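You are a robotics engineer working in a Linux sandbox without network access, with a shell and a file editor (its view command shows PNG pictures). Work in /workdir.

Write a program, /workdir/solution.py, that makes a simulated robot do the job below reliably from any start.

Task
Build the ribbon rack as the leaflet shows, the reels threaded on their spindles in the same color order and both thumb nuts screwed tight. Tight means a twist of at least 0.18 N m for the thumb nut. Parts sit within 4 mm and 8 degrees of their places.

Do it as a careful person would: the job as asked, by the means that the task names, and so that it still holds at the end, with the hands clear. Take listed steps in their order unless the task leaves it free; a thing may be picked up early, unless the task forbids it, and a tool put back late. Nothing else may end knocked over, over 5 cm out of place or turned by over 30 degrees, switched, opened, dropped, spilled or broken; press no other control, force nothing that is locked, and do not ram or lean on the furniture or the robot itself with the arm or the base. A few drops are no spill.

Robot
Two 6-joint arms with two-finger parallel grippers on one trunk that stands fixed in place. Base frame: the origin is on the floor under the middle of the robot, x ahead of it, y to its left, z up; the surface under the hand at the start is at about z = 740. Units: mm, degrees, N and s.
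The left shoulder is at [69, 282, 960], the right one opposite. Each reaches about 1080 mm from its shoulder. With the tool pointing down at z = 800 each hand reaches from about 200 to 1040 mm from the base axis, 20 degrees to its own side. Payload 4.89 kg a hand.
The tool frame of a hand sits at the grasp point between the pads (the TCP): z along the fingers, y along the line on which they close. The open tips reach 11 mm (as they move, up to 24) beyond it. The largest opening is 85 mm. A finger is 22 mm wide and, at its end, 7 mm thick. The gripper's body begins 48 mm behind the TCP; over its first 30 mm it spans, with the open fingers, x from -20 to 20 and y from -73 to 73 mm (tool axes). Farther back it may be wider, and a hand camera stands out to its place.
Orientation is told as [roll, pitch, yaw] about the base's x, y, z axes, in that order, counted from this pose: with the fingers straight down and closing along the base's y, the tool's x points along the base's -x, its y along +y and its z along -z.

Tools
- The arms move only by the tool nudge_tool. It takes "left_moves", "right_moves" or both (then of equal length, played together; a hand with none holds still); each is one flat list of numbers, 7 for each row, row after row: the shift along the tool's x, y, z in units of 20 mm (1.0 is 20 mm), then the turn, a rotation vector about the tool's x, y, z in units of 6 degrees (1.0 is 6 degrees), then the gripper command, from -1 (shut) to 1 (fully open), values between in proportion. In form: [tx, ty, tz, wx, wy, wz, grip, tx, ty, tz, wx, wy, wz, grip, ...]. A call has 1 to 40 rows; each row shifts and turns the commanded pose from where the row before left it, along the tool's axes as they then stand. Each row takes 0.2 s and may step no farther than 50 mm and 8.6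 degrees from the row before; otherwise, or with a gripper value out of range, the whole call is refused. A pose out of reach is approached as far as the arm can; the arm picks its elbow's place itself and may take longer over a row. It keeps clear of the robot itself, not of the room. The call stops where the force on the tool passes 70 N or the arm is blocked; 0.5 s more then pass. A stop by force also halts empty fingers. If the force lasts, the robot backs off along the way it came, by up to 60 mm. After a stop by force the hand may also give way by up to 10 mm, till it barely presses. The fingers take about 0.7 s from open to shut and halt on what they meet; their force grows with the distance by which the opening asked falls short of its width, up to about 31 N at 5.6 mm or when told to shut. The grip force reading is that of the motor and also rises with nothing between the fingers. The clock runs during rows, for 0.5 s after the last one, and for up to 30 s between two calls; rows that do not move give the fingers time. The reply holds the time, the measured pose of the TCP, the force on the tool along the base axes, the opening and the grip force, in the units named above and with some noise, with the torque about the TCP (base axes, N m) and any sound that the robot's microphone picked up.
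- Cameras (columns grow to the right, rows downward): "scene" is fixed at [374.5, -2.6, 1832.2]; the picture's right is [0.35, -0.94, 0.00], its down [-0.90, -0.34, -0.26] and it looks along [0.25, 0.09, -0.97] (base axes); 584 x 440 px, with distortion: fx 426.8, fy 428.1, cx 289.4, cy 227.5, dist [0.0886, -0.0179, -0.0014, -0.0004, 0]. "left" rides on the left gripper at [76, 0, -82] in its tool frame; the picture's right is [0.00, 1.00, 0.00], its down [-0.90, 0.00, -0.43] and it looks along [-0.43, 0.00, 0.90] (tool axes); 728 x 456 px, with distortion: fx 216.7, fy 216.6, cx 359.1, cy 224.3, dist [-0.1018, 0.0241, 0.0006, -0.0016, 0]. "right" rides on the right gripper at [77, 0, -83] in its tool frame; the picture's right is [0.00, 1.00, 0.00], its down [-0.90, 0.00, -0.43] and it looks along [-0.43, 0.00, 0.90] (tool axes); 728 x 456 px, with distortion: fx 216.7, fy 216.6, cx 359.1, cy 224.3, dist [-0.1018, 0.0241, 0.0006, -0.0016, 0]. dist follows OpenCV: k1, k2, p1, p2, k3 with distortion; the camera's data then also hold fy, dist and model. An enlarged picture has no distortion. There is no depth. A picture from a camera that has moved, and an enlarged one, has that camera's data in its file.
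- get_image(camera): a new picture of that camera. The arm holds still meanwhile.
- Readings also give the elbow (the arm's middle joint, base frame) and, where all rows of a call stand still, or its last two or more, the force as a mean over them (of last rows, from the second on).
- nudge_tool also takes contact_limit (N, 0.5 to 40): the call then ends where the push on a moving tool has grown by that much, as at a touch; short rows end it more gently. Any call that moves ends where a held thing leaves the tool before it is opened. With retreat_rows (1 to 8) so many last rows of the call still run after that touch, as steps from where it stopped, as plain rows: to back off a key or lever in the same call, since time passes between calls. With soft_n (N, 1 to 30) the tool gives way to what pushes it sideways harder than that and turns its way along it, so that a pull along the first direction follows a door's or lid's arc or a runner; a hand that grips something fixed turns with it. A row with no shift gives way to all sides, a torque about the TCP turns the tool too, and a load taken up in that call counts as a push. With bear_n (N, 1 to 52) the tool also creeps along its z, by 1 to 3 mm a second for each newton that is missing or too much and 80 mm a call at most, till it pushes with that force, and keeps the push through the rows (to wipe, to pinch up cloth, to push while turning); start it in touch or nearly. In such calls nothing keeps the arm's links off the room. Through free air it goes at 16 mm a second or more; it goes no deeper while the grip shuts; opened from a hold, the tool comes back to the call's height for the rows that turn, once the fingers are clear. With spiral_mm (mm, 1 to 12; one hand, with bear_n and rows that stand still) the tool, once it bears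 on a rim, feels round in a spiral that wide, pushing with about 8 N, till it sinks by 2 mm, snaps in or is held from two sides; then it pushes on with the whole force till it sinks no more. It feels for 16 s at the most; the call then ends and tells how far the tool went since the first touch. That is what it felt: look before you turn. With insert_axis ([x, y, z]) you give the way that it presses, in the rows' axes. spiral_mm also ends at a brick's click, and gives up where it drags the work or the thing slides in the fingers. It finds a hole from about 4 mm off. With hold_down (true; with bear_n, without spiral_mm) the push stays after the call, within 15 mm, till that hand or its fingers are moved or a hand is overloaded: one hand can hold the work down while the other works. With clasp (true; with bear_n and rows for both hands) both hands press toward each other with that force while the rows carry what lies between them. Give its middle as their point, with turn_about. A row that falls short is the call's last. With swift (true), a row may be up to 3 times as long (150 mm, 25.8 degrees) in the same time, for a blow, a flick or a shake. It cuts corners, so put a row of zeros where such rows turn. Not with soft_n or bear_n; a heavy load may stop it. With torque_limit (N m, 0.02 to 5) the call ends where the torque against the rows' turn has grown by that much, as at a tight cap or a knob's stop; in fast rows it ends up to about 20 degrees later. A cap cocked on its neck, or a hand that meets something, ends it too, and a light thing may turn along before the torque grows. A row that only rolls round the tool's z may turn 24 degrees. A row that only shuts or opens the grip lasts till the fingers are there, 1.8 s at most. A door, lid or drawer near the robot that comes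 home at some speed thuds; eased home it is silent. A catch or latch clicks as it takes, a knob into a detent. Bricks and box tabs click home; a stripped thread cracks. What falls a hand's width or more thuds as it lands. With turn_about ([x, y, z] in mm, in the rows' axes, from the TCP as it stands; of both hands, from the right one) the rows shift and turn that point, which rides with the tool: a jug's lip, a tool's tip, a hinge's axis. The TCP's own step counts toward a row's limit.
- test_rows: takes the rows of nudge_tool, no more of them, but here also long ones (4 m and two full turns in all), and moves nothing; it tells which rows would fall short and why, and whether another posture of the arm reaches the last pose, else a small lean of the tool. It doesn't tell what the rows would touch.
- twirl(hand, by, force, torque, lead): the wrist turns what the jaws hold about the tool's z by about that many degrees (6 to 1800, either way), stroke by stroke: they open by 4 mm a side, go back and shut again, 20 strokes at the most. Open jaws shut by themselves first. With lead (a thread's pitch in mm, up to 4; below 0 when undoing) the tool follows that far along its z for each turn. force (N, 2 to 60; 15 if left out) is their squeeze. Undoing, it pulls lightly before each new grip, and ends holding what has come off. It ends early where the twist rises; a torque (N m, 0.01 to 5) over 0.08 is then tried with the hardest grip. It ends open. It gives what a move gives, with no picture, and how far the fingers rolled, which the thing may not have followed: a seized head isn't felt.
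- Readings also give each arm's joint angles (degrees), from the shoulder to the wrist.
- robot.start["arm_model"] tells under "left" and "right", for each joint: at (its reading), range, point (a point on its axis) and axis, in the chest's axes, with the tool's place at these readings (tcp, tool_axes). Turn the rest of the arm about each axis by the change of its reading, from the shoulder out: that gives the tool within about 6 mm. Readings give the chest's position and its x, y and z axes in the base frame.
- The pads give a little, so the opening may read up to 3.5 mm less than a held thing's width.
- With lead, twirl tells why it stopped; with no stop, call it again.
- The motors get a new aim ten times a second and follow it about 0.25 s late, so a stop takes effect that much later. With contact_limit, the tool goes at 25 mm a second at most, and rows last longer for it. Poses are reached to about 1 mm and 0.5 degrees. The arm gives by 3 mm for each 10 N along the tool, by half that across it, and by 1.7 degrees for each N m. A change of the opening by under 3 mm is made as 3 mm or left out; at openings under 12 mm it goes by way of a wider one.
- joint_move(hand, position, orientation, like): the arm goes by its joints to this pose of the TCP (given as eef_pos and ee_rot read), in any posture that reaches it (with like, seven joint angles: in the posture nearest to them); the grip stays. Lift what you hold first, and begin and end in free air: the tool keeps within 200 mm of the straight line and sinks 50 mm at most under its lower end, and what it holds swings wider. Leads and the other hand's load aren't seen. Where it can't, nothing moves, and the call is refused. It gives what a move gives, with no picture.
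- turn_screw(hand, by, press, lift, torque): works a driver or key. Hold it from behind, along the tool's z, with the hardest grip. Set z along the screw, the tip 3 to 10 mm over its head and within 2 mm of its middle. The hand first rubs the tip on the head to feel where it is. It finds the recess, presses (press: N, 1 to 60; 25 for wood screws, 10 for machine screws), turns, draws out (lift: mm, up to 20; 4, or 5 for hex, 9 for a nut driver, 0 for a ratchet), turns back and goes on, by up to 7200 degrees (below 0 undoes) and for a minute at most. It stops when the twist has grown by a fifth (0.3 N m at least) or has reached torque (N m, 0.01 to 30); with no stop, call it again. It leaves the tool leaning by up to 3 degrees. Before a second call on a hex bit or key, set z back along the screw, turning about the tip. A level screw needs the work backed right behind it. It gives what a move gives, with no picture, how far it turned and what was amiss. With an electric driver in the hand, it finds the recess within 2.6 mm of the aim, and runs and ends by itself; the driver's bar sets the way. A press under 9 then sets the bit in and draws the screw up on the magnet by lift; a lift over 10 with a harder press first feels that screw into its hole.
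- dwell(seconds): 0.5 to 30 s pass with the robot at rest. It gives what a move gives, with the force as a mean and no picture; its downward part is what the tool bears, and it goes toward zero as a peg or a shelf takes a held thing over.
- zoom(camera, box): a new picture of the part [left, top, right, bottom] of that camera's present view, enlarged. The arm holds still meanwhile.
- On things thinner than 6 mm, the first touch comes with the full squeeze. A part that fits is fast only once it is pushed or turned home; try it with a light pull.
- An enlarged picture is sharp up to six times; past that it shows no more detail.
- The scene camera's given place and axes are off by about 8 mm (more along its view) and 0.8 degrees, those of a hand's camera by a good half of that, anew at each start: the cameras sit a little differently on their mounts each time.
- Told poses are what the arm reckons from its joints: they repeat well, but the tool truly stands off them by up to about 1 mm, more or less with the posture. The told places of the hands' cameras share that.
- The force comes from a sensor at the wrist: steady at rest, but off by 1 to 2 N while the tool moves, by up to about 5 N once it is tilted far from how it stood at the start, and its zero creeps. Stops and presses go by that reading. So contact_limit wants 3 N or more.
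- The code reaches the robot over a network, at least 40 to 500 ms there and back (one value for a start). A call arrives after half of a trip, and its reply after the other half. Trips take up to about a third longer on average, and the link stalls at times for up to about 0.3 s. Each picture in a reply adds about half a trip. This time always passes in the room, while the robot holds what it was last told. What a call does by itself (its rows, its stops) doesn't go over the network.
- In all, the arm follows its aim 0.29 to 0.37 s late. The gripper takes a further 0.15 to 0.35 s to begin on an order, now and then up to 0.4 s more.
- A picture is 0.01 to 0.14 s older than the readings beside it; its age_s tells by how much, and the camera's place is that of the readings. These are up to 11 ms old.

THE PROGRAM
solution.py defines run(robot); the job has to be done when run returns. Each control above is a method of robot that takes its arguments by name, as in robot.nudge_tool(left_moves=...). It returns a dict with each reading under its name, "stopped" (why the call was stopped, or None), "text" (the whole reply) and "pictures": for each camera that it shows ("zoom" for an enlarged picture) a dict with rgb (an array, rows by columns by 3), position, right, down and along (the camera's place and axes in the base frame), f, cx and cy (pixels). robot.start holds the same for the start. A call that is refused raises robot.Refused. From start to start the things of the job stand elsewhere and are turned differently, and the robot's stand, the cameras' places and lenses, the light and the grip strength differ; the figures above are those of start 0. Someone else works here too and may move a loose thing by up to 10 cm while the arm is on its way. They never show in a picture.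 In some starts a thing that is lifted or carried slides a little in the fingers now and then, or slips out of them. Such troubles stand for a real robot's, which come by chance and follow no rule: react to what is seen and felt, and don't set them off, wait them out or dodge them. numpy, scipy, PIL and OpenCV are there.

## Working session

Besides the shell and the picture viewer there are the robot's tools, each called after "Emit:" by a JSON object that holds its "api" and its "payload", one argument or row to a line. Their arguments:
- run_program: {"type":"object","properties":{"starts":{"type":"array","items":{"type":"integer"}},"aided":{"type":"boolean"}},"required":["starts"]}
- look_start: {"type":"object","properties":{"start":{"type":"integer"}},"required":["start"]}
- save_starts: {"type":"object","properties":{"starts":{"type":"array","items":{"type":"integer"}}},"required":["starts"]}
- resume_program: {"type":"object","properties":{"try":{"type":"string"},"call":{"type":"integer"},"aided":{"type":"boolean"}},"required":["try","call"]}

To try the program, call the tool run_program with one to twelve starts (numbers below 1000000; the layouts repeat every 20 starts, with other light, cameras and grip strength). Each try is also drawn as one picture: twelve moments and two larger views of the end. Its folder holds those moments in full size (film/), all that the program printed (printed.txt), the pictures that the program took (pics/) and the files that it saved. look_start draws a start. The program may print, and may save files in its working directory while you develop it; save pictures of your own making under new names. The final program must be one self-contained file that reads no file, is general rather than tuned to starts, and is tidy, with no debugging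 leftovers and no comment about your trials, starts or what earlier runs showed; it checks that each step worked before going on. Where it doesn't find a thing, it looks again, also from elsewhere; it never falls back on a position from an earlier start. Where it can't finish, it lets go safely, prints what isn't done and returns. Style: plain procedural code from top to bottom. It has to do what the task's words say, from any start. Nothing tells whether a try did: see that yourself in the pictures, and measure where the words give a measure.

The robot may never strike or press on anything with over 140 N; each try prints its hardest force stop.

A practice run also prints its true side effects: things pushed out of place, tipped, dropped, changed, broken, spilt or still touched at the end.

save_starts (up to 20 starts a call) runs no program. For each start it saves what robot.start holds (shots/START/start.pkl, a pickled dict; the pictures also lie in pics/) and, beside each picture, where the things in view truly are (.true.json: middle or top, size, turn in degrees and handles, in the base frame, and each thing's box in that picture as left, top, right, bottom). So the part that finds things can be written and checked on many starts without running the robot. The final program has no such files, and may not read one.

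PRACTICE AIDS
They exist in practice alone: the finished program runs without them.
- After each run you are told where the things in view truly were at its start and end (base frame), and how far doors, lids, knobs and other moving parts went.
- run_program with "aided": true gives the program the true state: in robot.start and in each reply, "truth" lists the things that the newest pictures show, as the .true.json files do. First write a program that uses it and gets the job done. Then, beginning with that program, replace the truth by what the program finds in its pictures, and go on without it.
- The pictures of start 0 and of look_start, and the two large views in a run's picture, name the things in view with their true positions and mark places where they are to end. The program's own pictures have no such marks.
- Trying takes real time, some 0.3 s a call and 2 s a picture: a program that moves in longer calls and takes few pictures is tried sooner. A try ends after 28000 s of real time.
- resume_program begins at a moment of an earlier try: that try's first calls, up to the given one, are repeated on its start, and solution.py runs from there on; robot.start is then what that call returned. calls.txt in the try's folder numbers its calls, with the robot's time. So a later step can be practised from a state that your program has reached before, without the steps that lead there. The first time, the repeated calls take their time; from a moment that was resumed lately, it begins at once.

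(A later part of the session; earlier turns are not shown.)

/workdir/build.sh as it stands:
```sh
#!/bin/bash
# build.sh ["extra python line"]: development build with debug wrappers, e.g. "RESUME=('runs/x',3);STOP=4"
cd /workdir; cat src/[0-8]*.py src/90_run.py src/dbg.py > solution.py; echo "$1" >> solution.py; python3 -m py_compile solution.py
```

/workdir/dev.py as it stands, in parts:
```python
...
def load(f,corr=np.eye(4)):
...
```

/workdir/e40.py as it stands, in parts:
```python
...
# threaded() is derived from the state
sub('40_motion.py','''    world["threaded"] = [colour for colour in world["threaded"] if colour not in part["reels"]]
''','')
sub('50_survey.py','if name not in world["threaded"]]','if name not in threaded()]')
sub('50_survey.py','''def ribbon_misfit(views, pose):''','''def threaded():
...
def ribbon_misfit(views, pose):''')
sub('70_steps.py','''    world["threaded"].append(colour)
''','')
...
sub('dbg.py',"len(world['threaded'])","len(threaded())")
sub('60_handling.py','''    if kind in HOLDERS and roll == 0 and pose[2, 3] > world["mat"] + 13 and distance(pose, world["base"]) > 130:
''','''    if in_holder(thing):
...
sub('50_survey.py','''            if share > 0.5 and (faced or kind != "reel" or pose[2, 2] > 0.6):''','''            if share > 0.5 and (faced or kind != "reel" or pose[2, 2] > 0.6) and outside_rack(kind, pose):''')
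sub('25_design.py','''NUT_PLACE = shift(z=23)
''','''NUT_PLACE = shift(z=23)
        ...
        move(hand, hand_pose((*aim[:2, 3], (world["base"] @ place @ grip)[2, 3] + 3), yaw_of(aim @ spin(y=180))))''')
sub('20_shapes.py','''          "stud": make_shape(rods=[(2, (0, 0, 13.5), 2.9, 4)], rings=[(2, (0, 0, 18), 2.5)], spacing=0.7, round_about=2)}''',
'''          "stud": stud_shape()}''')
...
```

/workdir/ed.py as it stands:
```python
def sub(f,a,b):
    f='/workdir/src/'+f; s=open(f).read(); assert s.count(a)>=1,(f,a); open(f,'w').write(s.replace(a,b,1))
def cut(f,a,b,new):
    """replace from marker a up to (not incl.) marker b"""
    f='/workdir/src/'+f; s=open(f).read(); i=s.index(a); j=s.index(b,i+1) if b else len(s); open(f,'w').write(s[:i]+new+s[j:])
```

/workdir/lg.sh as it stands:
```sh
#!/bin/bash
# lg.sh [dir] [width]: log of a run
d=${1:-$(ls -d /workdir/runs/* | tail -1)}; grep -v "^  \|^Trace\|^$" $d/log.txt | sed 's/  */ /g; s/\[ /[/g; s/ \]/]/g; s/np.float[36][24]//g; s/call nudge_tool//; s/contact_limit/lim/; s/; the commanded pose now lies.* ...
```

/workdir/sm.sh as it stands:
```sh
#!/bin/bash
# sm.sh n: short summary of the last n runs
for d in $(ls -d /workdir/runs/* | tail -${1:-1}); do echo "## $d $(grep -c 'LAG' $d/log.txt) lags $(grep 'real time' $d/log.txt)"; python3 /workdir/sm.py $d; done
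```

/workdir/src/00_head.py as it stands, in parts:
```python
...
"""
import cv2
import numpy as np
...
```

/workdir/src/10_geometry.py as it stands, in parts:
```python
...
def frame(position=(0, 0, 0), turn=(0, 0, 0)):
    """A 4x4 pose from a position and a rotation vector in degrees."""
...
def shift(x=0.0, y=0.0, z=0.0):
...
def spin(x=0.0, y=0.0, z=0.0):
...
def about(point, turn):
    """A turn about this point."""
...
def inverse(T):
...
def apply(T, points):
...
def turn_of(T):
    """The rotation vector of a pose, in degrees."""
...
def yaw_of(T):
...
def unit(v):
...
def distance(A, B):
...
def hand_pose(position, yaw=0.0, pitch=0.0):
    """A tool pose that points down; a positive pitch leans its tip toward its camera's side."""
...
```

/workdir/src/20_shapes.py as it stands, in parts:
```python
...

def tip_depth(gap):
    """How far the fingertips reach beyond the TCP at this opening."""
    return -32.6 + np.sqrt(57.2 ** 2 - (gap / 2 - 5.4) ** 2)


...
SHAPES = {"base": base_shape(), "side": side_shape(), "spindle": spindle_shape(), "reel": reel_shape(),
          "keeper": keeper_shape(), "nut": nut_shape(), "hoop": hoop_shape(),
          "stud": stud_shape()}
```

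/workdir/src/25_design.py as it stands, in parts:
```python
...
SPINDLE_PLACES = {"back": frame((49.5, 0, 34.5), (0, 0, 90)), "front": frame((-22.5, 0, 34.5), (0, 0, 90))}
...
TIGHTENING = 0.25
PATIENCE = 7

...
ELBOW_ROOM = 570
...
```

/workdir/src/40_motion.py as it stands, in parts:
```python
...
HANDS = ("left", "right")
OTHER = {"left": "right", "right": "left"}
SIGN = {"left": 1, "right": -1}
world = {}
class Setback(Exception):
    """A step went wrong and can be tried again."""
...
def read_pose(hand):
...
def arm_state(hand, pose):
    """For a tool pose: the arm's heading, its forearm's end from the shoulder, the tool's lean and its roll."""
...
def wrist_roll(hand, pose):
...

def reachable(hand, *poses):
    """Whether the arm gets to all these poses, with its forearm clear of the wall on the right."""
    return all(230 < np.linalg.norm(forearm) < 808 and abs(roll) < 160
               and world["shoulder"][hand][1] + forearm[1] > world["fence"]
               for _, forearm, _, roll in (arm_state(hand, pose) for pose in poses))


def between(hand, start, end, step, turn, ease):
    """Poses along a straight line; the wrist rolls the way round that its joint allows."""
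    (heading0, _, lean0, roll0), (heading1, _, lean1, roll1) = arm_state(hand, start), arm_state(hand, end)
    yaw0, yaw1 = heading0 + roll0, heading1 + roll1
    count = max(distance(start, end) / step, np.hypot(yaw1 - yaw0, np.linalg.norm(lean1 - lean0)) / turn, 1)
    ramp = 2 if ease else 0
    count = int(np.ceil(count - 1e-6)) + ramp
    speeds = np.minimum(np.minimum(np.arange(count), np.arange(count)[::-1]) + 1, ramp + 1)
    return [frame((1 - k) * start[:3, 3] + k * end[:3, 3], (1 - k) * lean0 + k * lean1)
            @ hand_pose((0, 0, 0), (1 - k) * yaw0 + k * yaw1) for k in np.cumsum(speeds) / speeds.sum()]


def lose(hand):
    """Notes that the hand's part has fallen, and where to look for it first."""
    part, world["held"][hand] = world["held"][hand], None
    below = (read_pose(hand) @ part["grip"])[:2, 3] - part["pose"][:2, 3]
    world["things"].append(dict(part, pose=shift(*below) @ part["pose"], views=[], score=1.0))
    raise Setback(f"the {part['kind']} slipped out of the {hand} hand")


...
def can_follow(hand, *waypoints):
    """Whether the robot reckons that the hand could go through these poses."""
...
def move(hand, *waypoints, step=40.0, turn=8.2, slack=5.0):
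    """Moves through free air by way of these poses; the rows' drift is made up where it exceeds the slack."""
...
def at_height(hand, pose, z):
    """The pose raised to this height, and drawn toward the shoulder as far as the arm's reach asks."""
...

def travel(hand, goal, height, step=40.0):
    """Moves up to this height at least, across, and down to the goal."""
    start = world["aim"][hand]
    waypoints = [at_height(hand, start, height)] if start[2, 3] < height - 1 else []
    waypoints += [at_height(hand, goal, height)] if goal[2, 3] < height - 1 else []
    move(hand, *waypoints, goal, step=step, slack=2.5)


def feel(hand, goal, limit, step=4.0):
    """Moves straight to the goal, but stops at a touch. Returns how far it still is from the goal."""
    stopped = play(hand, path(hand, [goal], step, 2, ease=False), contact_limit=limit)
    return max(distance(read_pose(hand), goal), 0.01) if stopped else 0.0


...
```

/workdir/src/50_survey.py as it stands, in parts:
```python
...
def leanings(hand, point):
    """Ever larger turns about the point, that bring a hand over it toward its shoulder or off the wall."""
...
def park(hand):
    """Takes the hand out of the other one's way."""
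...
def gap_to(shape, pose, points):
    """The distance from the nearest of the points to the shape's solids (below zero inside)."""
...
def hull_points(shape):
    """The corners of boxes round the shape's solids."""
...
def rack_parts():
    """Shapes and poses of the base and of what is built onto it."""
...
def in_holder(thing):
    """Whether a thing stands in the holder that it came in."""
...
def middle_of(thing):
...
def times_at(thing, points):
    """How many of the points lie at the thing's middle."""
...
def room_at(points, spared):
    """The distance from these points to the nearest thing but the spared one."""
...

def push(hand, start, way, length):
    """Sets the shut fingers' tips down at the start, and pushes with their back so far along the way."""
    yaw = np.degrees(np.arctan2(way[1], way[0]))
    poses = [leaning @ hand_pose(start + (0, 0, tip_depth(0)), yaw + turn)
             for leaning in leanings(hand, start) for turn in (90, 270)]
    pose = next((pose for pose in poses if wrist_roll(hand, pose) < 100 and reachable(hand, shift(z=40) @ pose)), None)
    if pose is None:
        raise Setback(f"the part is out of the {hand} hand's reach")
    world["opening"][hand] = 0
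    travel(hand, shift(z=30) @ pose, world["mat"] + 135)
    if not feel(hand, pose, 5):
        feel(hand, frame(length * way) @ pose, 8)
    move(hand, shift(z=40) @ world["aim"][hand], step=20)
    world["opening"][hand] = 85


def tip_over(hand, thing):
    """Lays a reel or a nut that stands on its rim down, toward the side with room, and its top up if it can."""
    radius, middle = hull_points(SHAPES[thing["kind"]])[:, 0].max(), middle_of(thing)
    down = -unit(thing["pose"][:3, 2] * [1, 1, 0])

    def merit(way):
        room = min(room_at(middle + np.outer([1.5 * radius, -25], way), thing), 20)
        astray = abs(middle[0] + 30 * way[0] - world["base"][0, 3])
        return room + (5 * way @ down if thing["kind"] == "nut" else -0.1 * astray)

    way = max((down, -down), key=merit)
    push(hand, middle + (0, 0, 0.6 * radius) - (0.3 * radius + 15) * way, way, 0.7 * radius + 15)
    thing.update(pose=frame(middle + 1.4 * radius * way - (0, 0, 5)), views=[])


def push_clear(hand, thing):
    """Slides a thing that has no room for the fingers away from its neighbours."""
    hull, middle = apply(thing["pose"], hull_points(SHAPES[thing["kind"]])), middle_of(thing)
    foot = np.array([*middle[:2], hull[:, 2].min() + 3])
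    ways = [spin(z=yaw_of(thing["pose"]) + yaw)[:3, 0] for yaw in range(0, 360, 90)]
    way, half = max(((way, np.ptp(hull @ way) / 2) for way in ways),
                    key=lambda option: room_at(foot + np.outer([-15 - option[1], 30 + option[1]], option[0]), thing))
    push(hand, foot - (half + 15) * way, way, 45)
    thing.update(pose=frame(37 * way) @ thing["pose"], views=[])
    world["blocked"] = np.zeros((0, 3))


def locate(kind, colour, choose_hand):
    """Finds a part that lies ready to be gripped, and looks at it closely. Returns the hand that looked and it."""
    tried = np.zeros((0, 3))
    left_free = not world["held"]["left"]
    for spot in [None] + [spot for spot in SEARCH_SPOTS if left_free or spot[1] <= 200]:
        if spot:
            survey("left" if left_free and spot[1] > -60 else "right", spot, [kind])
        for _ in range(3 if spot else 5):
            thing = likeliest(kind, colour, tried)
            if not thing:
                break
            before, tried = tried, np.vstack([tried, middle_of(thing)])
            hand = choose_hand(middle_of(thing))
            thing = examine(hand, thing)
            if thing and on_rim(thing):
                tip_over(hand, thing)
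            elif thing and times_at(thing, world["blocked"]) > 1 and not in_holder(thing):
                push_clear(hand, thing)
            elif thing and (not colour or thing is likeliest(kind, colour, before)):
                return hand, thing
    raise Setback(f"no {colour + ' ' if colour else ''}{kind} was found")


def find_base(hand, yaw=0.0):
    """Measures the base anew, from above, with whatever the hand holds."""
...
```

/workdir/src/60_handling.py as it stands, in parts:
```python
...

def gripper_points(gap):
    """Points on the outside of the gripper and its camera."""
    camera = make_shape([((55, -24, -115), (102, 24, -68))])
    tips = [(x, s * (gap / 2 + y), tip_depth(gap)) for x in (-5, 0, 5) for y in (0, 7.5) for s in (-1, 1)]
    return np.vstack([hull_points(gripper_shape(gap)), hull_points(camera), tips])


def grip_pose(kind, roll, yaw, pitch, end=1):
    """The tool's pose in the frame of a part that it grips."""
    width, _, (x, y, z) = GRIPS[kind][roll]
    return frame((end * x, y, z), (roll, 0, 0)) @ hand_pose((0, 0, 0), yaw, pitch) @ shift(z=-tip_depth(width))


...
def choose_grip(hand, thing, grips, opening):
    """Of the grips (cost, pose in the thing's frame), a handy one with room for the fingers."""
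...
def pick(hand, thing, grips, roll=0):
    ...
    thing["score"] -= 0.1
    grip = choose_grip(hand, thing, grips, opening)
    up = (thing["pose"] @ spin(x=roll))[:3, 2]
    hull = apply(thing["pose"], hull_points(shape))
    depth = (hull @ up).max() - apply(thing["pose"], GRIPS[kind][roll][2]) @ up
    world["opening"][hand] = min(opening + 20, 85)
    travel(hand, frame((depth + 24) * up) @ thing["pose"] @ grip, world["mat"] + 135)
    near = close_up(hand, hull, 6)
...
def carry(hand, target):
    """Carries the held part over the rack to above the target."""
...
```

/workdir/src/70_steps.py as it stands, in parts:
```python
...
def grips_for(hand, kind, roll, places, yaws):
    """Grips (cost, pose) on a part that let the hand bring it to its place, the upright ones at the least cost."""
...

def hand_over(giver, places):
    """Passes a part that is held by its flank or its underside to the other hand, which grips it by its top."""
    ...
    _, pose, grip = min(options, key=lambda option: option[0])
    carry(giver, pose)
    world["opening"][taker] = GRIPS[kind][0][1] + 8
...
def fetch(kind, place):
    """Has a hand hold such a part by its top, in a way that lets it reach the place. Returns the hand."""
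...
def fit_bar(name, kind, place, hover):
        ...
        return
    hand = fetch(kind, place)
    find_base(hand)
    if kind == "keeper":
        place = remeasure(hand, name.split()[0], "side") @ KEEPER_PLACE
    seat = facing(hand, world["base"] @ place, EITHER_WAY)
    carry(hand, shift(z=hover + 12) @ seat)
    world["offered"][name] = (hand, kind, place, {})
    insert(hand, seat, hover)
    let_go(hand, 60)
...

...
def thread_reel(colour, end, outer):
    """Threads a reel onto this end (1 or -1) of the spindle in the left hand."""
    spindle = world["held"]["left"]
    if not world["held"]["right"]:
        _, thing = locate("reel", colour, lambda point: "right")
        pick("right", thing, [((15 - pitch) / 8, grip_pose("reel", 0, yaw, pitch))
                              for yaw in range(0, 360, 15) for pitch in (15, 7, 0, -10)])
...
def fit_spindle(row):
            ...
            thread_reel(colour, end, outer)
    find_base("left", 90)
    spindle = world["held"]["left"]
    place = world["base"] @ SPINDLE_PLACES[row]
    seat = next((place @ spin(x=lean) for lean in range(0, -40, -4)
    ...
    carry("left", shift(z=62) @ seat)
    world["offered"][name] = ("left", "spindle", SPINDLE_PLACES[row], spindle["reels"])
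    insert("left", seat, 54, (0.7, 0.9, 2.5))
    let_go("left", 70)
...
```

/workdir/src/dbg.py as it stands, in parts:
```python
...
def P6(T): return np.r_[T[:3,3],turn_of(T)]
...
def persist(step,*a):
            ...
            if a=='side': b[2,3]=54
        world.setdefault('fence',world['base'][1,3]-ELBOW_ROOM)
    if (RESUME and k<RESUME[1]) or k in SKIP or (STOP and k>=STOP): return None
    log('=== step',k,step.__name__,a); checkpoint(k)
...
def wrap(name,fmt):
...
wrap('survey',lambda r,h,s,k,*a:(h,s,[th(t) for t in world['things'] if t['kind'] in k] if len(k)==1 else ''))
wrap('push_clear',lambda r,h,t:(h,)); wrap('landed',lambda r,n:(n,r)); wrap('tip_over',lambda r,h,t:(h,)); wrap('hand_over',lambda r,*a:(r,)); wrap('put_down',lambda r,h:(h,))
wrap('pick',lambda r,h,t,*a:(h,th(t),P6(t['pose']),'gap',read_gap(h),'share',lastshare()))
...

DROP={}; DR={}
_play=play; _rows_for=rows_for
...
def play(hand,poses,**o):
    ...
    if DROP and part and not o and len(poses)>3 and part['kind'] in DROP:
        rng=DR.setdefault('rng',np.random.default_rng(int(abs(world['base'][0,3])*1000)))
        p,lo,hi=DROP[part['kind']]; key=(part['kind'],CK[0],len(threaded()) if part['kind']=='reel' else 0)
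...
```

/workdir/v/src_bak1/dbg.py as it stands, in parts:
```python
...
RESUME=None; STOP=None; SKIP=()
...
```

```bash
cd /workdir && ./sm.sh 6 | cut -c1-2600
```

```text
## /workdir/runs/033_start202 42 lags [582 1256s] real time 777.2969136238098
0:are  | 40:side DROP+14-70+67 <<59 the side cannot be made out in the fingers>> <<65 the side cannot be made out in the fingers>> 70:put_down h0.26  | 102:side h0.51  | 133:spindle <<150 the reel is no longer where it was>> 157:None(reel/purple@781,-377,770) h0.41  | 280:spindle DROP-109-187+123 <<359 the reel right hand>> h-0.89  | 437:keeper (thud) DROP+59+1+182 <<451 the keeper right hand>> 458:None(keeper@793,-49,764) h-0.88  | 490:keeper DROP+54+46+167 <<509 the keeper right hand>> 516:None(keeper@795,-5,840) <<536 the left hand did not get there: it is out of reach>> <<539 the left hand did not get there: it is out of reach>> <<542 the right hand did not get there: it is out of reach>> <<551 the left hand did not get there: it is out of reach>> <<554 the left hand did not get there: it is out of reach>> <<558 the left hand did not get there: it is out of reach>> <<570 the left hand did not get there: it is out of reach>> <<574 the right hand did not get there: it is out of reach>> <<576 the right hand did not get there: it is out of reach>> 581:put_down
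## /workdir/runs/033_start205 21 lags [493 1164s] real time 701.54794049263
0:are  | 40:side (thud) DROP+58-2+181 <<52 the side left hand>> h0.7  | 79:side DROP+13+67+68 100:held(side 0.61 TE21.1) <<102 the side cannot be made out in the fingers>> <<108 the side cannot be made out in the fingers>> 113:put_down h0.64  | 140:spindle 204:held(spindle 0.91 TE2.3) h1.58  | 273:spindle h0.3  | 405:keeper (thud) DROP+97-121+139 <<422 the keeper right hand>> 429:None(keeper@833,-170,764) <<440 the right hand did not get there: it is out of reach>> 448:held(keeper 0.69 TE1.8) <<449 the left hand did not get there: it is out of reach>> <<455 the right hand did not get there: it is out of reach>> <<458 the left hand did not get there: it is out of reach>> <<462 the left hand did not get there: it is out of reach>> 469:held(keeper 0.67 TE1.7) <<470 the left hand did not get there: it is out of reach>> 480:held(keeper 0.68 TE1.6) <<481 the left hand did not get there: it is out of reach>> <<484 the left hand did not get there: it is out of reach>> <<487 the right hand did not get there: it is out of reach>> DROP-102-175+121 <<490 the keeper right hand>>
## /workdir/runs/033_start207 27 lags [569 1159s] real time 749.9886801242828
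0:are <<13 the right camera did not see the base well>>  | 54:side DROP+14-69+70 <<75 the side cannot be made out in the fingers>> <<81 the side cannot be made out in the fingers>> 86:put_down 91:None(side@705,220,820) h0.53  | 117:side DROP+14+69+80 <<131 the side left hand>> 138:ex(side@749, 0.81 []) h0.05  | 158:spindle h0.89  | 292:spindle h0.47  | 424:keeper DROP+32+50+178 <<440 the keeper right hand>> 447:None(keeper@767,1,764) h-1.02  | 477:keeper <<485 the left hand did not get there: it presses on something>> <<496 the left hand did not get there: it presses on something>> <<507 the left hand did not get there: it presses on something>> <<518 the left hand did not get there: it presses on something>> <<529 the left hand did not get there: it presses on something>> <<540 the left hand did not get there: it presses on something>> <<551 the left hand did not get there: it presses on something>> <<564 the fingers met something on the way to the keeper>>
## /workdir/runs/033_start209 19 lags [734 1919s] real time 1325.5360417366028
0:are  | 40:side h0.47  | 62:side h0.59  | 90:spindle (thud) DROP-110+250+126 <<102 the spindle left hand>> 109:None(spindle@525,301,766) <<117 the fingers met something on the way to the spindle>> <<128 the fingers met something on the way to the spindle>> (thud) DROP-170-65+120 <<189 the reel right hand>> <<192 nudge_tool was refused: row 3 steps farther than a row can; nothing moved>> S*2 <<211 nudge_tool was refused: row 7 steps farther than a row can; nothing moved>> <<214 nudge_tool was refused: row 3 steps farther than a row can; nothing moved>> 218:put_down DROP-157-4+34 <<256 the reel right hand>> h0.34  | 335:spindle 343:push_clear DROP-110+50+129 <<368 the spindle left hand>> 375:None(spindle@524,100,758) (thud) DROP-166-50+115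 <<448 the reel right hand>> 456:None(reel/yellow@470,3,770) h-0.08  | 529:keeper DROP-169+373+39 <<540 the keeper left hand>> h-0.11  | 571:keeper h0.9  | 601:nut h5.98 tw920 tw900 tw104T  | 637:nut DROP-95-266+37 <<649 the nut left hand>> h0.56 tw920 tw900 tw104T  | 690:hoop DROP-150+185+75 <<701 the hoop left hand>> h-0.59
## /workdir/runs/033_start210 15 lags [165 377s] real time 288.466335773468
0:are  | 40:side DROP+15-69+80 <<54 the side left hand>> 63:None(side@698,-70,819) <<78 the left hand did not get there: it presses on something>> <<84 the side cannot be made out in the fingers>> 89:put_down <<104 the left hand did not get there: it presses on something>> <<110 the side cannot be made out in the fingers>> 115:put_down 128:base0.84 <<130 the left hand did not get there: it presses on something>> <<136 the side cannot be made out in the fingers>> 141:put_down 156:base0.84 <<158 the left hand did not get there: it presses on something>> 164:put_down
## /workdir/runs/033_start213 16 lags [391 1139s] real time 1036.709817647934
0:are  | 40:side h0.33  | 64:side DROP+14+69+130 <<78 the side left hand>> 85:None(side@750,120,821) 90:None(side@750,119,830) 95:None(side@751,120,835) S*12 129:None(side@497,-200,818) S*4 <<137 no side was found>> 144:None(side@752,118,834) 149:None(side@750,120,837) 154:None(side@750,120,830) S*2 165:None(side@720,3,777) S*14 <<197 no side was found>> 204:None(side@752,118,835) 209:None(side@746,120,835) 215:None(side@747,119,833) S*7 236:None(side@1063,-95,755) S*4 250:None(side@498,-381,817) S 261:None(side@497,-229,817) S*4 <<271 no side was found>> 278:None(side@752,118,836) 284:None(side@747,120,831) 289:None(side@746,119,835) S*11 322:None(side@498,-353,818) <<329 the left hand did not get there: it is out of reach>> 338:None(side@750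,119,831) 343:None(side@747,119,831) 348:None(side@746,119,835) S*12 382:None(side@497,-228,813) S*4 <<390 no side was found>>  | RuntimeError: dev limit
```

```bash
cd /workdir && ./lg.sh runs/033_start202 230 | awk -F'[][ ]' '$2>=505 && $2<=560' ; echo; ./lg.sh runs/033_start209 230 | awk -F'[][ ]' '$2>=183 && $2<=222'
```

```text
[505 1091s] find_base [735.26 -50.28 770.28 0. 0. 0.16] 0.96
[507 1094s] FORCED DROP keeper []
[508 1097s] dropped at [54.24 45.98 166.52]
[509 1099s] SETBACK the keeper slipped out of the right hand
[511 1102s] landed left keeper False
[516 1108s] examine right keeper@795,-5,840 t1 1.00 -> None
[519 1129s] LAG right 2.9 [924.18 -6.84 883.34 5.85 -15.09 18.08] [925.1 -4.1 883.1 5.87 -14.93 18.16]
[520 1131s] LAG right 2.8 [924.18 -6.84 883.34 5.85 -15.09 18.08] [925.2 -4.3 883.1 5.87 -14.93 18.16]
[522 1133s] examine right keeper@900,-7,756 t0 0.79 -> ('keeper@899,-7,746 t175 0.87', 0.96, 'TE', '[0.3 -0.7 0.4]')
[526 1143s]  right {'lim': 6} [871.3, -7.4, 773.9] F [0.1, 0.6, -0.6] gap 25.9 | 
[528 1147s] pick right keeper@899,-7,746 t175 0.77 [898.6 -6.75 745.65 179.69 1.7 -8.49] gap 16.0 share 0.96
[530 1156s]  left {} [614.3, 55.6, 954.6] F [1.3, 2.7, -0.6] gap 34.7 | left hand out of reach, approached as far as the arm can: row 15 (row 15: the arm can't take that pose from this posture; short by 5.0 mm and 1.0 degrees)
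[530 1156s] LAG left 4.5 [615.26 51.26 955.28 -90. -0. 0.] [614.3 55.6 954.6 -88.6 -0.15 0.32]
[531 1158s] LAG left 5.0 [615.26 51.26 955.28 -90. -0. 0.] [614.3 56.1 954.6 -88.6 -0.23 0.39]
[535 1161s] measure_held right keeper [26.26 -0.3 -29.23 178.89 -0.53 -12.41] 0.97 TE [0.5 -0.2 -0.]
[535 1161s] line_up right err [-0.83 -1.17 -1.38] [-0.69 0.19 0.24]
[536 1163s]  left {} [615.3, 51.3, 955.9] F [1.2, 2.8, -1.2] gap 34.7 | left hand out of reach, approached as far as the arm can: row 1 (row 1: the arm can't take that pose from this posture; short by 4.0 mm and 1.0 degrees)
[536 1163s] LAG left 26.4 [614.12 25.09 952.98 -90.69 -0.04 0.34] [615.3 51.3 955.9 -89.4 -0.31 0.]
[536 1163s] SETBACK the left hand did not get there: it is out of reach
[538 1166s] landed left keeper False
[539 1167s]  left {} [613.8, 42.0, 953.4] F [1.3, 3.1, -1.1] gap 34.7 | left hand out of reach, approached as far as the arm can: row 1 (row 1: the arm can't take that pose from this posture; short by 9.0 mm and 2.0 degrees)
[539 1167s] LAG left 395.1 [430. 390. 988.09 0. -0. 0.] [613.8 42. 953.4 -90.4 -0.16 0.16]
[539 1167s] SETBACK the left hand did not get there: it is out of reach
[542 1174s]  right {} [585.0, -78.9, 953.0] F [1.0, 1.4, 2.3] gap 16.0 | right hand out of reach, approached as far as the arm can: row 1 (row 1: the arm can't take that pose from this posture; short by 3.0 mm and 2.0 degrees)
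[542 1174s] LAG right 265.2 [575.02 -240.32 883.67 0.65 -7.84 0.3] [585. -78.9 953. 88.91 -6.46 -5.61]
[542 1174s] SETBACK the right hand did not get there: it is out of reach
[543 1175s] landed left keeper False
[545 1181s]  left {} [613.6, 55.3, 955.9] F [1.5, 3.0, -0.3] gap 34.7 | left hand out of reach, approached as far as the arm can: row 15 (row 15: the arm can't take that pose from this posture; short by 5.0 mm and 1.0 degrees)
[545 1181s] LAG left 4.4 [615.26 51.26 955.28 -90. -0. 0.] [613.6 55.3 955.9 -88.7 -0.16 0.]
[546 1183s] LAG left 4.9 [615.26 51.26 955.28 -90. -0. 0.] [613.5 55.8 955.8 -88.7 -0.08 0.08]
[550 1186s] measure_held right keeper [26.45 -0.26 -29.26 178.3 -0.37 -12.07] 0.99 TE [0.5 -0.1 0.4]
[550 1186s] line_up right err [-0.78 -0.03 0.02] [-0.98 0.29 -0.05]
[551 1188s]  left {} [615.0, 50.9, 955.6] F [0.9, 4.0, -0.2] gap 34.7 | left hand out of reach, approached as far as the arm can: row 1 (row 1: the arm can't take that pose from this posture; short by 4.0 mm and 0.0 degrees)
[551 1188s] LAG left 24.7 [614.55 26.23 953.99 -90.98 0.27 0.18] [615. 50.9 955.6 -89.5 -0.08 0.39]
[551 1188s] SETBACK the left hand did not get there: it is out of reach
[553 1191s] landed left keeper False
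[554 1192s]  left {} [614.6, 41.0, 953.8] F [1.3, 2.9, -0.5] gap 34.7 | left hand out of reach, approached as far as the arm can: row 1 (row 1: the arm can't take that pose from this posture; short by 11.0 mm and 3.0 degrees)
[554 1192s] LAG left 396.3 [430. 390. 988.09 0. -0. 0.] [614.6 41. 953.8 -90.8 -0. 0.47]
[554 1192s] SETBACK the left hand did not get there: it is out of reach
[555 1194s] landed left keeper False
[558 1203s]  left {} [613.6, 55.2, 956.1] F [0.5, 3.3, -0.3] gap 34.7 | left hand out of reach, approached as far as the arm can: row 15 (row 15: the arm can't take that pose from this posture; short by 5.0 mm and 1.0 degrees)
[558 1203s] LAG left 5.1 [615.26 51.26 955.28 -90. -0. 0.] [613.6 55.2 956.1 -88.3 -0.23 0.08]
[558 1203s] SETBACK the left hand did not get there: it is out of reach
[559 1204s] landed left keeper False
[560 1208s] LAG left 2.8 [430. 390. 988.09 0. -0. 0.] [429.1 390.2 990.7 0.1 0.1 0.2]

[183 416s] LAG right 2.6 [519.3 -79.26 914.57 39.01 -67.37 51.02] [518.3 -78.9 912.2 38.92 -67.36 51.08]
[187 419s] measure_held left spindle [0.15 -0.24 -15.1 -0.11 -0.68 0.1] 0.95 TE [0.3 -0.5 1.2] pur1.0
[187 419s] line_up left err [-0.51 0.85 -0.4] [-0.44 0.39 -0.]
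[187 419s] FORCED DROP reel []
[188 423s]  right {} [464.6, -14.4, 890.5] F [-0.2, 0.1, -0.4] gap 70.4 | heard: thud
[188 423s] dropped at [-170.24 -65.06 119.92]
[189 425s] SETBACK the reel slipped out of the right hand
[190 426s] landed back spindle False
[192 429s] SETBACK nudge_tool was refused: row 3 steps farther than a row can; nothing moved
[193 431s] landed back spindle False
[195 436s] survey right (-90, -400) ['reel/yellow@616,-311,771 t0 0.94', 'reel/pink@474,43,770 t0 0.92', 'reel/orange@456,-104,770 t0 0.92', 'reel/red@724,-223,770 t0 0.91', 'reel/green@698,-131,770 t0 0.81', 'reel/black@442,-203,
[197 442s] survey right (-90, -200) ['reel/orange@457,-105,771 t0 0.97', 'reel/yellow@616,-311,771 t0 0.94', 'reel/pink@474,43,770 t0 0.92', 'reel/red@724,-223,770 t0 0.91', 'reel/black@443,-204,771 t0 0.82', 'reel/green@698,-131,
[202 456s] examine right reel/blue@517,4,772 t14 0.79 -> ('reel/blue@518,0,779 t21 1.01', 1.05, 'TE', '[-0.1 0.2 -0.2]', 0.05, 0.37)
[206 467s]  right {'lim': 6} [524.8, -0.8, 782.0] F [0.0, -0.1, -2.6] gap 67.2 | row 6: touch
[209 473s] pick right reel/blue@518,0,779 t21 0.91 [517.73 0.49 779.14 14.2 14.85 0.] gap 56.3 share 0.98
[211 473s] SETBACK nudge_tool was refused: row 7 steps farther than a row can; nothing moved
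[212 477s] landed back spindle False
[214 477s] SETBACK nudge_tool was refused: row 3 steps farther than a row can; nothing moved
[216 490s]  right {'lim': 5} [508.4, -319.5, 775.7] F [-0.6, -0.4, -0.7] gap 56.3 | row 30: touch
[218 494s] put_down right
[218 494s] landed back spindle False
[222 501s] examine right reel/blue@505,-319,771 t0 1.00 -> ('reel/blue@504,-319,770 t0 1.07', 1.11, 'TE', '[-0.3 0.2 0.4]', 0.05, 0.36)
```

```bash
cd /workdir && ./lg.sh runs/033_start207 230 | awk -F'[][ ]' '$2>=477 && $2<=497' ; echo; ./lg.sh runs/033_start205 230 | awk -F'[][ ]' '$2>=428 && $2<=458'
```

```text
[477 960s] sight_part keeper [-0.29 -0.47 -0.57 0.39 -0.05 -0.22] 0.92 TE [0.2 0.1 -0.]
[477 960s] === step 6 fit_keeper ('left',)
[477 960s] landed left keeper False
[481 966s] examine left keeper@713,64,756 t90 0.84 -> ('keeper@714,64,756 t90 0.94', 1.0, 'TE', '[0.1 -0.3 0.4]')
[484 978s] LAG left 6.1 [675.1 64.23 796.03 -0.21 -0.17 11.34] [674.4 63.5 802. -0.93 -0.8 11.29]
[485 979s] LAG left 6.0 [675.1 64.23 796.03 -0.21 -0.17 11.34] [674.6 63.5 802. -0.93 -0.8 11.29]
[485 979s] SETBACK the left hand did not get there: it presses on something
[488 985s] landed left keeper False
[492 990s] examine left keeper@714,64,756 t90 0.84 -> ('keeper@714,64,756 t90 0.93', 0.99, 'TE', '[0.1 -0.4 0.1]')
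[495 1002s] LAG left 5.9 [674.83 64.46 795.95 -0.42 -0.02 11.24] [674.5 63.9 801.8 -1.06 -0.51 11.2]
[496 1003s] LAG left 5.9 [674.83 64.46 795.95 -0.42 -0.02 11.24] [674.5 63.7 801.8 -1.05 -0.61 11.29]
[496 1003s] SETBACK the left hand did not get there: it presses on something

[429 1006s] examine right keeper@833,-170,764 t0 1.00 -> None
[433 1032s] examine right keeper@828,-215,757 t1 0.82 -> ('keeper@829,-214,748 t180 0.93', 0.98, 'TE', '[-0.2 0.6 -0.6]')
[437 1044s]  right {'lim': 6} [855.0, -211.2, 772.6] F [0.0, -0.4, 0.3] gap 25.9 | 
[439 1048s] pick right keeper@829,-214,748 t180 0.83 [828.79 -214.44 747.6 179.6 9.73 -0.08] gap 16.0 share 0.92
[440 1053s]  right {} [644.8, -77.1, 954.3] F [0.1, 2.8, 1.2] gap 16.0 | right hand out of reach, approached as far as the arm can: row 19 (row 19: the arm can't take that pose from this posture; short by 5.0 mm and 2.0 degrees)
[440 1053s] LAG right 5.6 [641.06 -74.03 955.55 89.97 -0.27 -0.28] [644.8 -77.1 954.3 88.1 -0.46 -0.32]
[440 1053s] SETBACK the right hand did not get there: it is out of reach
[441 1055s] landed right keeper False
[443 1061s]  left {} [612.9, 56.6, 955.7] F [4.4, 1.0, 2.2] gap 34.7 | left hand out of reach, approached as far as the arm can: row 15 (row 15: the arm can't take that pose from this posture; short by 5.0 mm and 1.0 degrees)
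[443 1061s] LAG left 4.6 [614.66 52.46 955.29 -90. -0. 0.] [612.9 56.6 955.7 -88.5 -0.31 0.16]
[444 1063s] LAG left 4.8 [614.66 52.46 955.29 -90. -0. 0.] [612.9 56.9 955.8 -88.4 -0.23 0.08]
[448 1067s] measure_held right keeper [-26.08 -0.94 -26.03 -179.7 -0.08 -0.61] 0.69 TE [0.2 1.8 -1.3]
[448 1067s] line_up right err [0.6 1.64 -0.48] [0.5 -0.15 -0.69]
[449 1070s]  left {} [613.4, 53.4, 955.6] F [3.9, 1.4, 2.8] gap 34.7 | left hand out of reach, approached as far as the arm can: row 1 (row 1: the arm can't take that pose from this posture; short by 4.0 mm and 0.0 degrees)
[449 1070s] LAG left 24.5 [616.18 29.1 955.47 -89.5 0.42 -0.66] [613.4 53.4 955.6 -89.5 -0.31 0.63]
[449 1070s] SETBACK the left hand did not get there: it is out of reach
[452 1077s] LAG left 3.1 [430. 390. 987.4 0. -0. 0.] [428.3 389.1 989.8 0.4 -0.2 0.2]
[453 1079s] LAG left 3.1 [430. 390. 987.4 0. -0. 0.] [428.2 389. 989.7 0.4 -0.1 0.2]
[455 1082s]  right {} [640.9, -75.2, 954.2] F [0.9, 1.9, 1.0] gap 16.0 | right hand out of reach, approached as far as the arm can: row 1 (row 1: the arm can't take that pose from this posture; short by 4.0 mm and 2.0 degrees)
[455 1082s] LAG right 270.7 [630.96 -238.14 883.01 -0.33 0.44 -0.08] [640.9 -75.2 954.2 89.9 -0.16 -0.31]
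[455 1082s] SETBACK the right hand did not get there: it is out of reach
[456 1083s] landed right keeper False
[458 1089s]  left {} [612.3, 56.9, 955.8] F [3.7, 1.4, 2.9] gap 34.7 | left hand out of reach, approached as far as the arm can: row 15 (row 15: the arm can't take that pose from this posture; short by 5.0 mm and 1.0 degrees)
[458 1089s] LAG left 5.1 [614.66 52.46 955.29 -90. -0. 0.] [612.3 56.9 955.8 -88.6 -0.31 0.47]
[458 1089s] SETBACK the left hand did not get there: it is out of reach
```

```bash
cd /workdir && python3 - <<'EOF'
import pickle,glob,numpy as np
s=pickle.load(open(sorted(glob.glob('shots/*/start.pkl'))[0],'rb'))
for h in ('left','right'):
    m=s['arm_model'][h]; print(h,{k:(np.round(v,2).tolist() if not isinstance(v,str) else v) for k,v in m.items()})
w=pickle.load(open('runs/033_start202/world.pkl','rb')); print({k:v for k,v in w['reading'].items() if 'joint' in k})
EOF
grep -n "" runs/033_start202/calls.txt | sed -n '528,537p' | cut -c1-250; ls runs/033_start202
```

```text
528:528 1146.8 s nudge_tool
529:529 1151.7 s nudge_tool
530:530 1155.6 s nudge_tool
531:531 1157.5 s dwell
532:532 1159.1 s nudge_tool
533:533 1160.8 s nudge_tool
534:534 1161.1 s zoom
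535:535 1161.6 s zoom
536:536 1162.9 s nudge_tool
537:537 1164.1 s nudge_tool
calls.txt
ck0.pkl
ck1.pkl
ck2.pkl
ck3.pkl
ck4.pkl
ck5.pkl
ck6.pkl
ckend.pkl
film
film.png
log.txt
meta.pkl
pics
printed.txt
solution.py
world.pklTraceback (most recent call last):
  File "<stdin>", line 4, in <module>
    return _wrapfunc(a, 'round', decimals=decimals, out=out)
    return _wrapit(obj, method, *args, **kwds)
    result = getattr(arr, method)(*args, **kwds)
numpy._core._exceptions._UFuncOutputCastingError: Cannot cast ufunc 'multiply' output from dtype('float64') to dtype('bool') with casting rule 'same_kind'
```

```bash
cd /workdir && python3 - <<'EOF'
import pickle,glob,numpy as np
s=pickle.load(open(sorted(glob.glob('shots/*/start.pkl'))[0],'rb'))
for h in ('left','right'):
    m=s['arm_model'][h]; print(h,m)
w=pickle.load(open('runs/033_start202/world.pkl','rb')); print({k:v for k,v in w['reading'].items() if 'joint' in k})
EOF
```

```text
left {'at': [-3.75, 23.6, 0.0, 80.97, 104.57, 89.99, -3.76], 'range': [[-170.0, 170.0], [-95.0, 112.0], [0.0, 0.0], [2.0, 164.0], [-66.0, 273.0], [-170.0, 170.0], [-175.0, 175.0]], 'point': [[60.0, 420.0, 0.0], [69.0, 282.3, 0.0], [69.0, 282.3, 0.0], [230.2, 424.2, 389.5], [608.8, 449.0, 290.8], [617.1, 322.3, 290.8], [716.9, 328.8, 190.8]], 'axis': [[0.0, 0.0, -1.0], [-0.0654, 0.9979, 0.0], [0.0, 0.0, 0.0], [-0.0654, 0.9979, 0.0], [0.0654, -0.9979, 0.0], [0.9979, 0.0654, -0.0001], [0.0001, 0.0002, 1.0]], 'slides': [False, False, False, False, False, False, False], 'tcp': [716.9, 328.7, 48.8], 'tool_axes': [[-1.0, 0.0002, 0.0001], [0.0002, 1.0, -0.0002], [-0.0001, -0.0002, -1.0]]}
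right {'at': [16.93, 9.34, 0.0, 95.89, 105.28, 90.01, 16.92], 'range': [[-170.0, 170.0], [-95.0, 112.0], [0.0, 0.0], [2.0, 164.0], [-66.0, 273.0], [-170.0, 170.0], [-175.0, 175.0]], 'point': [[60.0, -420.0, 0.0], [19.8, -288.0, 0.0], [19.8, -288.0, 0.0], [124.0, -393.2, 419.4], [485.8, -283.1, 316.4], [448.8, -161.6, 316.4], [544.6, -132.5, 216.4]], 'axis': [[0.0, 0.0, 1.0], [-0.2912, 0.9567, 0.0], [0.0, 0.0, 0.0], [-0.2912, 0.9567, 0.0], [0.2912, -0.9567, 0.0], [-0.9567, -0.2912, -0.0007], [0.0008, 0.0001, -1.0]], 'slides': [False, False, False, False, False, False, False], 'tcp': [544.7, -132.5, 74.4], 'tool_axes': [[-1.0, -0.0002, -0.0008], [-0.0002, 1.0, 0.0001], [0.0008, 0.0001, -1.0]]}
{'left_joint angles': [-16.6, -16.5, 0.0, 127.0, 110.4, 89.9, -16.6], 'right_joint angles': [-16.4, -16.7, 0.0, 127.1, 110.5, 90.0, -16.3], "right joints allow a turn about the tool's z of": [190.0, -150.0]}
```

```bash
cd /workdir && cat > e41.py <<'EOF'
from ed import *
cut('40_motion.py','def reachable(','def lose(','''def reachable(hand, *poses):
    """Whether the arm gets to all these poses, with its wrist bent and its forearm clear of the wall on the right."""
    for pose in poses:
        heading, forearm, _, roll = arm_state(hand, pose)
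        if not (230 < np.linalg.norm(forearm) < 808 and abs(roll) < 160 and abs((spin(z=-heading) @ pose)[1, 2]) < 0.94
                and world["shoulder"][hand][1] + forearm[1] > world["fence"]):
            return False
    return True


def between(hand, start, end, step, turn, ease):
    """Poses along a straight line; the wrist rolls the way round that its joint allows."""
    (heading0, _, lean0, roll0), (heading1, _, lean1, roll1) = arm_state(hand, start), arm_state(hand, end)

    def pose_at(k):
        yaw = (1 - k) * (heading0 + roll0) + k * (heading1 + roll1)
        return frame((1 - k) * start[:3, 3] + k * end[:3, 3], (1 - k) * lean0 + k * lean1) @ hand_pose((0, 0, 0), yaw)

    swing = max(np.linalg.norm(turn_of(inverse(pose_at(k)) @ pose_at(k + 0.02))) for k in (0, 0.5, 0.98)) / 0.02
    ramp = 2 if ease else 0
    count = int(np.ceil(max(distance(start, end) / step, swing / turn, 1) - 1e-6)) + ramp
    speeds = np.minimum(np.minimum(np.arange(count), np.arange(count)[::-1]) + 1, ramp + 1)
    return [pose_at(k) for k in np.cumsum(speeds) / speeds.sum()]


''')
cut('40_motion.py','def travel(','def feel(','''def route(hand, goal, height):
    """Waypoints that lead up to this height at least, across, and down to the goal."""
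    return [at_height(hand, pose, height) for pose in (world["aim"][hand], goal) if pose[2, 3] < height - 1] + [goal]


def travel(hand, goal, height, step=40.0):
    move(hand, *route(hand, goal, height), step=step, slack=2.5)


''')
# hand-over: several stations, checked with the robot
cut('70_steps.py','def hand_over(','''    carry(giver, pose)''','''def passing_place(giver, grips):
    """A pose of the giver's part at which the other hand can take it, and that hand's grip."""
    taker, part, options = OTHER[giver], world["held"][giver], []
    for ahead, yaw, (cost, grip) in product((-120, -190), range(0, 360, 15), grips):
        pose = frame(world["base"][:3, 3] + (ahead, 0, 185), (0, 0, yaw)) @ spin(x=-part["roll"] / 2)
        tools = {giver: pose @ inverse(part["grip"]), taker: pose @ grip}
        if all(reachable(hand, tool) and SIGN[hand] * tool[1, 2] < -0.45 for hand, tool in tools.items()):
            cost += sum(wrist_roll(hand, tool) / 60 + 4 * SIGN[hand] * tool[1, 2] - 3 * min(tool[2, 0], 0)
                        for hand, tool in tools.items())
            options.append((cost - ahead / 100, pose, grip))
    for _, pose, grip in sorted(options, key=lambda option: option[0])[:40]:
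        if (can_follow(giver, *route(giver, pose @ inverse(part["grip"]), world["mat"] + 160))
                and can_follow(taker, *route(taker, pose @ grip @ shift(z=-95), world["mat"] + 200), pose @ grip)):
            return pose, grip
    raise Setback(f"the {part['kind']} cannot be passed to the {taker} hand")


def hand_over(giver, places):
    """Passes a part that is held by its flank or its underside to the other hand, which grips it by its top."""
    taker, part = OTHER[giver], world["held"][giver]
    kind = part["kind"]
    yaws = (90, 270) if kind == "nut" else (0, 180)
    park(taker)
    pose, grip = passing_place(giver, grips_for(taker, kind, 0, places, yaws) or grips_for(taker, kind, 0, [], yaws))
''')
sub('00_head.py','import cv2','from itertools import product\n\nimport cv2')
# offers are noted as soon as the part is in the hand
sub('70_steps.py','''    world["offered"][name] = (hand, kind, place, {})
''','')
sub('70_steps.py','''    hand = fetch(kind, place)
    find_base(hand)
    if kind''','''    hand = fetch(kind, place)
    world["offered"][name] = (hand, kind, place, {})
    find_base(hand)
    if kind''')
sub('70_steps.py','''    world["offered"][name] = ("left", "spindle", SPINDLE_PLACES[row], spindle["reels"])
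''','')
sub('70_steps.py','''    find_base("left", 90)
    spindle = world["held"]["left"]
''','''    spindle = world["held"]["left"]
    world["offered"][name] = ("left", "spindle", SPINDLE_PLACES[row], spindle["reels"])
    find_base("left", 90)
''')
sub('25_design.py','PATIENCE = 7','PATIENCE = 10')
# pushing
cut('50_survey.py','def push(','''    world["opening"][hand] = 0''','''def push(hand, thing, start, way, length):
    """Sets the shut fingers' tips down at the start, and pushes the thing with their back so far along the way."""
    yaw = np.degrees(np.arctan2(way[1], way[0]))
    outward = np.cross((0, 0, 1), unit((start - world["base"][:3, 3]) * [1, 1, 0]))
    turns = leanings(hand, start) + [about(start, lean * outward) for lean in (10, 20, 30)]
    poses = [turn @ hand_pose(start + (0, 0, tip_depth(0)), yaw + side) for turn in turns for side in (90, 270)]
    poses = [pose for pose in poses if reachable(hand, pose, shift(z=40) @ pose, frame(length * way) @ pose)]
    if not poses:
        raise Setback(f"the {thing['kind']} is out of the {hand} hand's reach")

    def merit(pose):
        swept = np.vstack([apply(pose, gripper_points(0)) + k * length * way for k in (0, 0.5, 1)])
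        return min(room_at(swept, thing), 6) - 10 * pose[2, 2] - wrist_roll(hand, pose) / 100

    pose = max(poses, key=merit)
''')
sub('50_survey.py','push(hand, middle + (0, 0, 0.6','push(hand, thing, middle + (0, 0, 0.6')
cut('50_survey.py','def push_clear(','def locate(','''def push_clear(hand, thing):
    """Slides a thing that has no room for the fingers away from its neighbours."""
    hull, middle = apply(thing["pose"], hull_points(SHAPES[thing["kind"]])), middle_of(thing)
    foot = np.array([*middle[:2], hull[:, 2].min() + 3])

    def merit(way):
        half = np.ptp(hull @ way) / 2
        behind = room_at(foot[None] - (half + 15) * way, thing)
        ahead = room_at(middle + np.outer(half + np.arange(15, 70, 10), way), thing)
        return min(behind, 10) + min(ahead, 10) + 0.03 * way @ (middle - world["base"][:3, 3]) - way[0]

    way = max((spin(z=yaw_of(thing["pose"]) + yaw)[:3, 0] for yaw in range(0, 360, 90)), key=merit)
    push(hand, thing, foot - (np.ptp(hull @ way) / 2 + 15) * way, way, 65)
    thing.update(pose=frame(57 * way) @ thing["pose"], views=[])
    world["blocked"] = np.zeros((0, 3))


''')
sub('50_survey.py','''            elif thing and times_at(thing, world["blocked"]) > 1 and not in_holder(thing):
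                push_clear(hand, thing)
''','')
s=open('src/60_handling.py').read(); i=s.index('def gripper_points'); j=s.index('def grip_pose'); gp=s[i:j]
open('src/60_handling.py','w').write(s[:i]+s[j:])
sub('20_shapes.py','def tip_depth(',gp+'def tip_depth(')
sub('60_handling.py','''    grip = choose_grip(hand, thing, grips, opening)
''','''    grip = choose_grip(hand, thing, grips, opening)
    room = min(gap_to(*part, apply(thing["pose"] @ grip, gripper_points(opening))) for part in rack_parts())
    if room < -3 or times_at(thing, world["blocked"]) > 1 and not in_holder(thing):
        push_clear(hand, thing)
        raise Setback(f"there was no room for the fingers round the {kind}")
''')
sub('dbg.py',"wrap('push_clear',","wrap('passing_place',lambda r,*a:(P6(r[0]),P6(r[1]))); wrap('push',lambda r,h,t,*a:(h,*a,P6(world['aim'][h]@spin(y=180)))); wrap('push_clear',")
EOF
python3 e41.py && awk 'length>120{print FILENAME": "FNR": "length}' src/[0-9]*.py; python3 - <<'EOF'
exec(open('/workdir/dev.py').read())
world['shoulder']={'left':np.array([60,420,960.]),'right':np.array([60,-420,960.])}
rng=np.random.default_rng(0); worst=0
for i in range(1500):
    P=[frame((rng.uniform(400,800),rng.uniform(-300,300),900),(*rng.uniform(-70,70,2),0))@hand_pose((0,0,0),rng.uniform(-170,170)) for k in range(2)]
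    ps=[P[0]]+between('right',*P,40,8.2,True)
    worst=max(worst,max(np.linalg.norm(turn_of(inverse(a)@b)) for a,b in zip(ps,ps[1:]))); assert np.allclose(ps[-1],P[1],atol=1e-6)
print(worst)
EOF
grep -n "step 6\|step 5" runs/033_start20[257]/log.txt
```

```text
8.203366362333727
runs/033_start202/log.txt:186:[437 932s] === step 5 fit_keeper ('right',)
runs/033_start202/log.txt:210:[490 1055s] === step 6 fit_keeper ('left',)
runs/033_start205/log.txt:164:[405 950s] === step 5 fit_keeper ('right',)
runs/033_start207/log.txt:168:[424 840s] === step 5 fit_keeper ('right',)
runs/033_start207/log.txt:192:[477 960s] === step 6 fit_keeper ('left',)
```

```bash
cd /workdir && python3 - <<'EOF'
from ed import *
sub('50_survey.py','''    if not feel(hand, pose, 5):
        feel(hand, frame(length * way) @ pose, 8)
''','''    short = feel(hand, pose, 5)
    if short < 7:
        feel(hand, frame(length * way) @ shift(z=short + 1.5 * bool(short)) @ pose, 8)
''')
sub('dbg.py','''        world.setdefault('fence',world['base'][1,3]-ELBOW_ROOM)
''','''        world.setdefault('fence',world['base'][1,3]-ELBOW_ROOM); world.setdefault('offered',{}); world.setdefault('blocked',np.zeros((0,3)))
        if len(RESUME)>2:
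            world['reading']=world['robot'].start; world['aim']={h:read_pose(h) for h in HANDS}; world['opening']={h:85. for h in HANDS}; NC[0]=RESUME[2]
            for k_,x,y in RESUME[3:]: world['things'].append({'kind':k_,'pose':frame((x,y,760)),'views':[],'score':1.0,'reels':{},'misfit':None})
''')
sub('dbg.py',"np.random.default_rng(int(abs(world['base'][0,3])*1000))","np.random.default_rng(int(abs(world['base'][0,3])*1000)+SEED)")
sub('dbg.py',"DROP={}; DR={}","DROP={}; DR={}; SEED=0")
EOF
./build.sh "RESUME=('runs/033_start202',6,509,('keeper',895,-7));STOP=7"
```

```text
(no output)
```

Emit:
{"api": "resume_program", "payload": {
  "try": "runs/033_start202",
  "call": 509,
  "aided": true
}}

```text
start 202: the program ran to its end; ended at 1189 s after 42 calls; force stops 0; side effects: none; picture: runs/034_start202/film.png
truly, at the start (base frame, mm): rack base middle [735.0, -50.0, 759.0], turned -90.0 degrees; slotted side middle [775.0, 105.0, 793.0], turned -90.0 degrees; keeper strip middle [637.0, 147.0, 756.0], turned 2.0 degrees; slotted side middle [775.0, 165.0, 793.0], turned -90.0 degrees; keeper strip middle [628.0, 351.0, 756.0], turned -153.0 degrees; spindle middle [765.0, 286.0, 765.0], turned 90.0 degrees; ribbon reel middle [864.0, -315.0, 759.0], turned -178.0 degrees; ribbon reel middle [586.0, -187.0, 759.0], turned -32.0 degrees; ribbon reel middle [628.0, -286.0, 759.0], turned 51.0 degrees; ribbon reel middle [800.0, -230.0, 759.0], turned -90.0 degrees; spindle middle [765.0, 336.0, 765.0], turned 90.0 degrees; ribbon reel middle [571.0, -395.0, 759.0], turned 42.0 degrees; ribbon reel middle [781.0, -377.0, 759.0], turned -47.0 degrees; ribbon reel middle [715.0, -204.0, 759.0], turned -80.0 degrees; ribbon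 reel middle [735.0, -492.0, 757.0], turned 12.0 degrees; guide hoop middle [585.0, 135.0, 774.0], turned -90.0 degrees
truly, at the end (base frame, mm): rack base middle [735.0, -50.0, 759.0], turned -90.0 degrees; slotted side middle [749.0, -119.0, 797.0], turned -90.0 degrees; keeper strip middle [749.0, 19.0, 825.0], turned 90.0 degrees; slotted side middle [749.0, 19.0, 797.0], turned -90.0 degrees; keeper strip middle [749.0, -120.0, 825.0], turned -90.0 degrees; spindle middle [785.0, -51.0, 805.0], turned 180.0 degrees; ribbon reel middle [713.0, -1.0, 803.0], turned 0.0 degrees; ribbon reel middle [713.0, -24.0, 803.0], turned 179.0 degrees; ribbon reel middle [713.0, -74.0, 803.0], turned 180.0 degrees; ribbon reel middle [713.0, -96.0, 803.0], turned 0.0 degrees; spindle middle [713.0, -49.0, 805.0], turned 180.0 degrees; ribbon reel middle [785.0, -3.0, 803.0], turned 0.0 degrees; ribbon reel middle [785.0, -25.0, 803.0], turned 180.0 degrees; ribbon reel middle [785.0, -76.0, 803.0], turned 0.0 degrees; ribbon reel middle [785.0, -98.0, 803.0], turned 180.0 degrees; guide hoop middle [585.0, 135.0, 774.0], turned -90.0 degrees
The ribbon rack is built.
```

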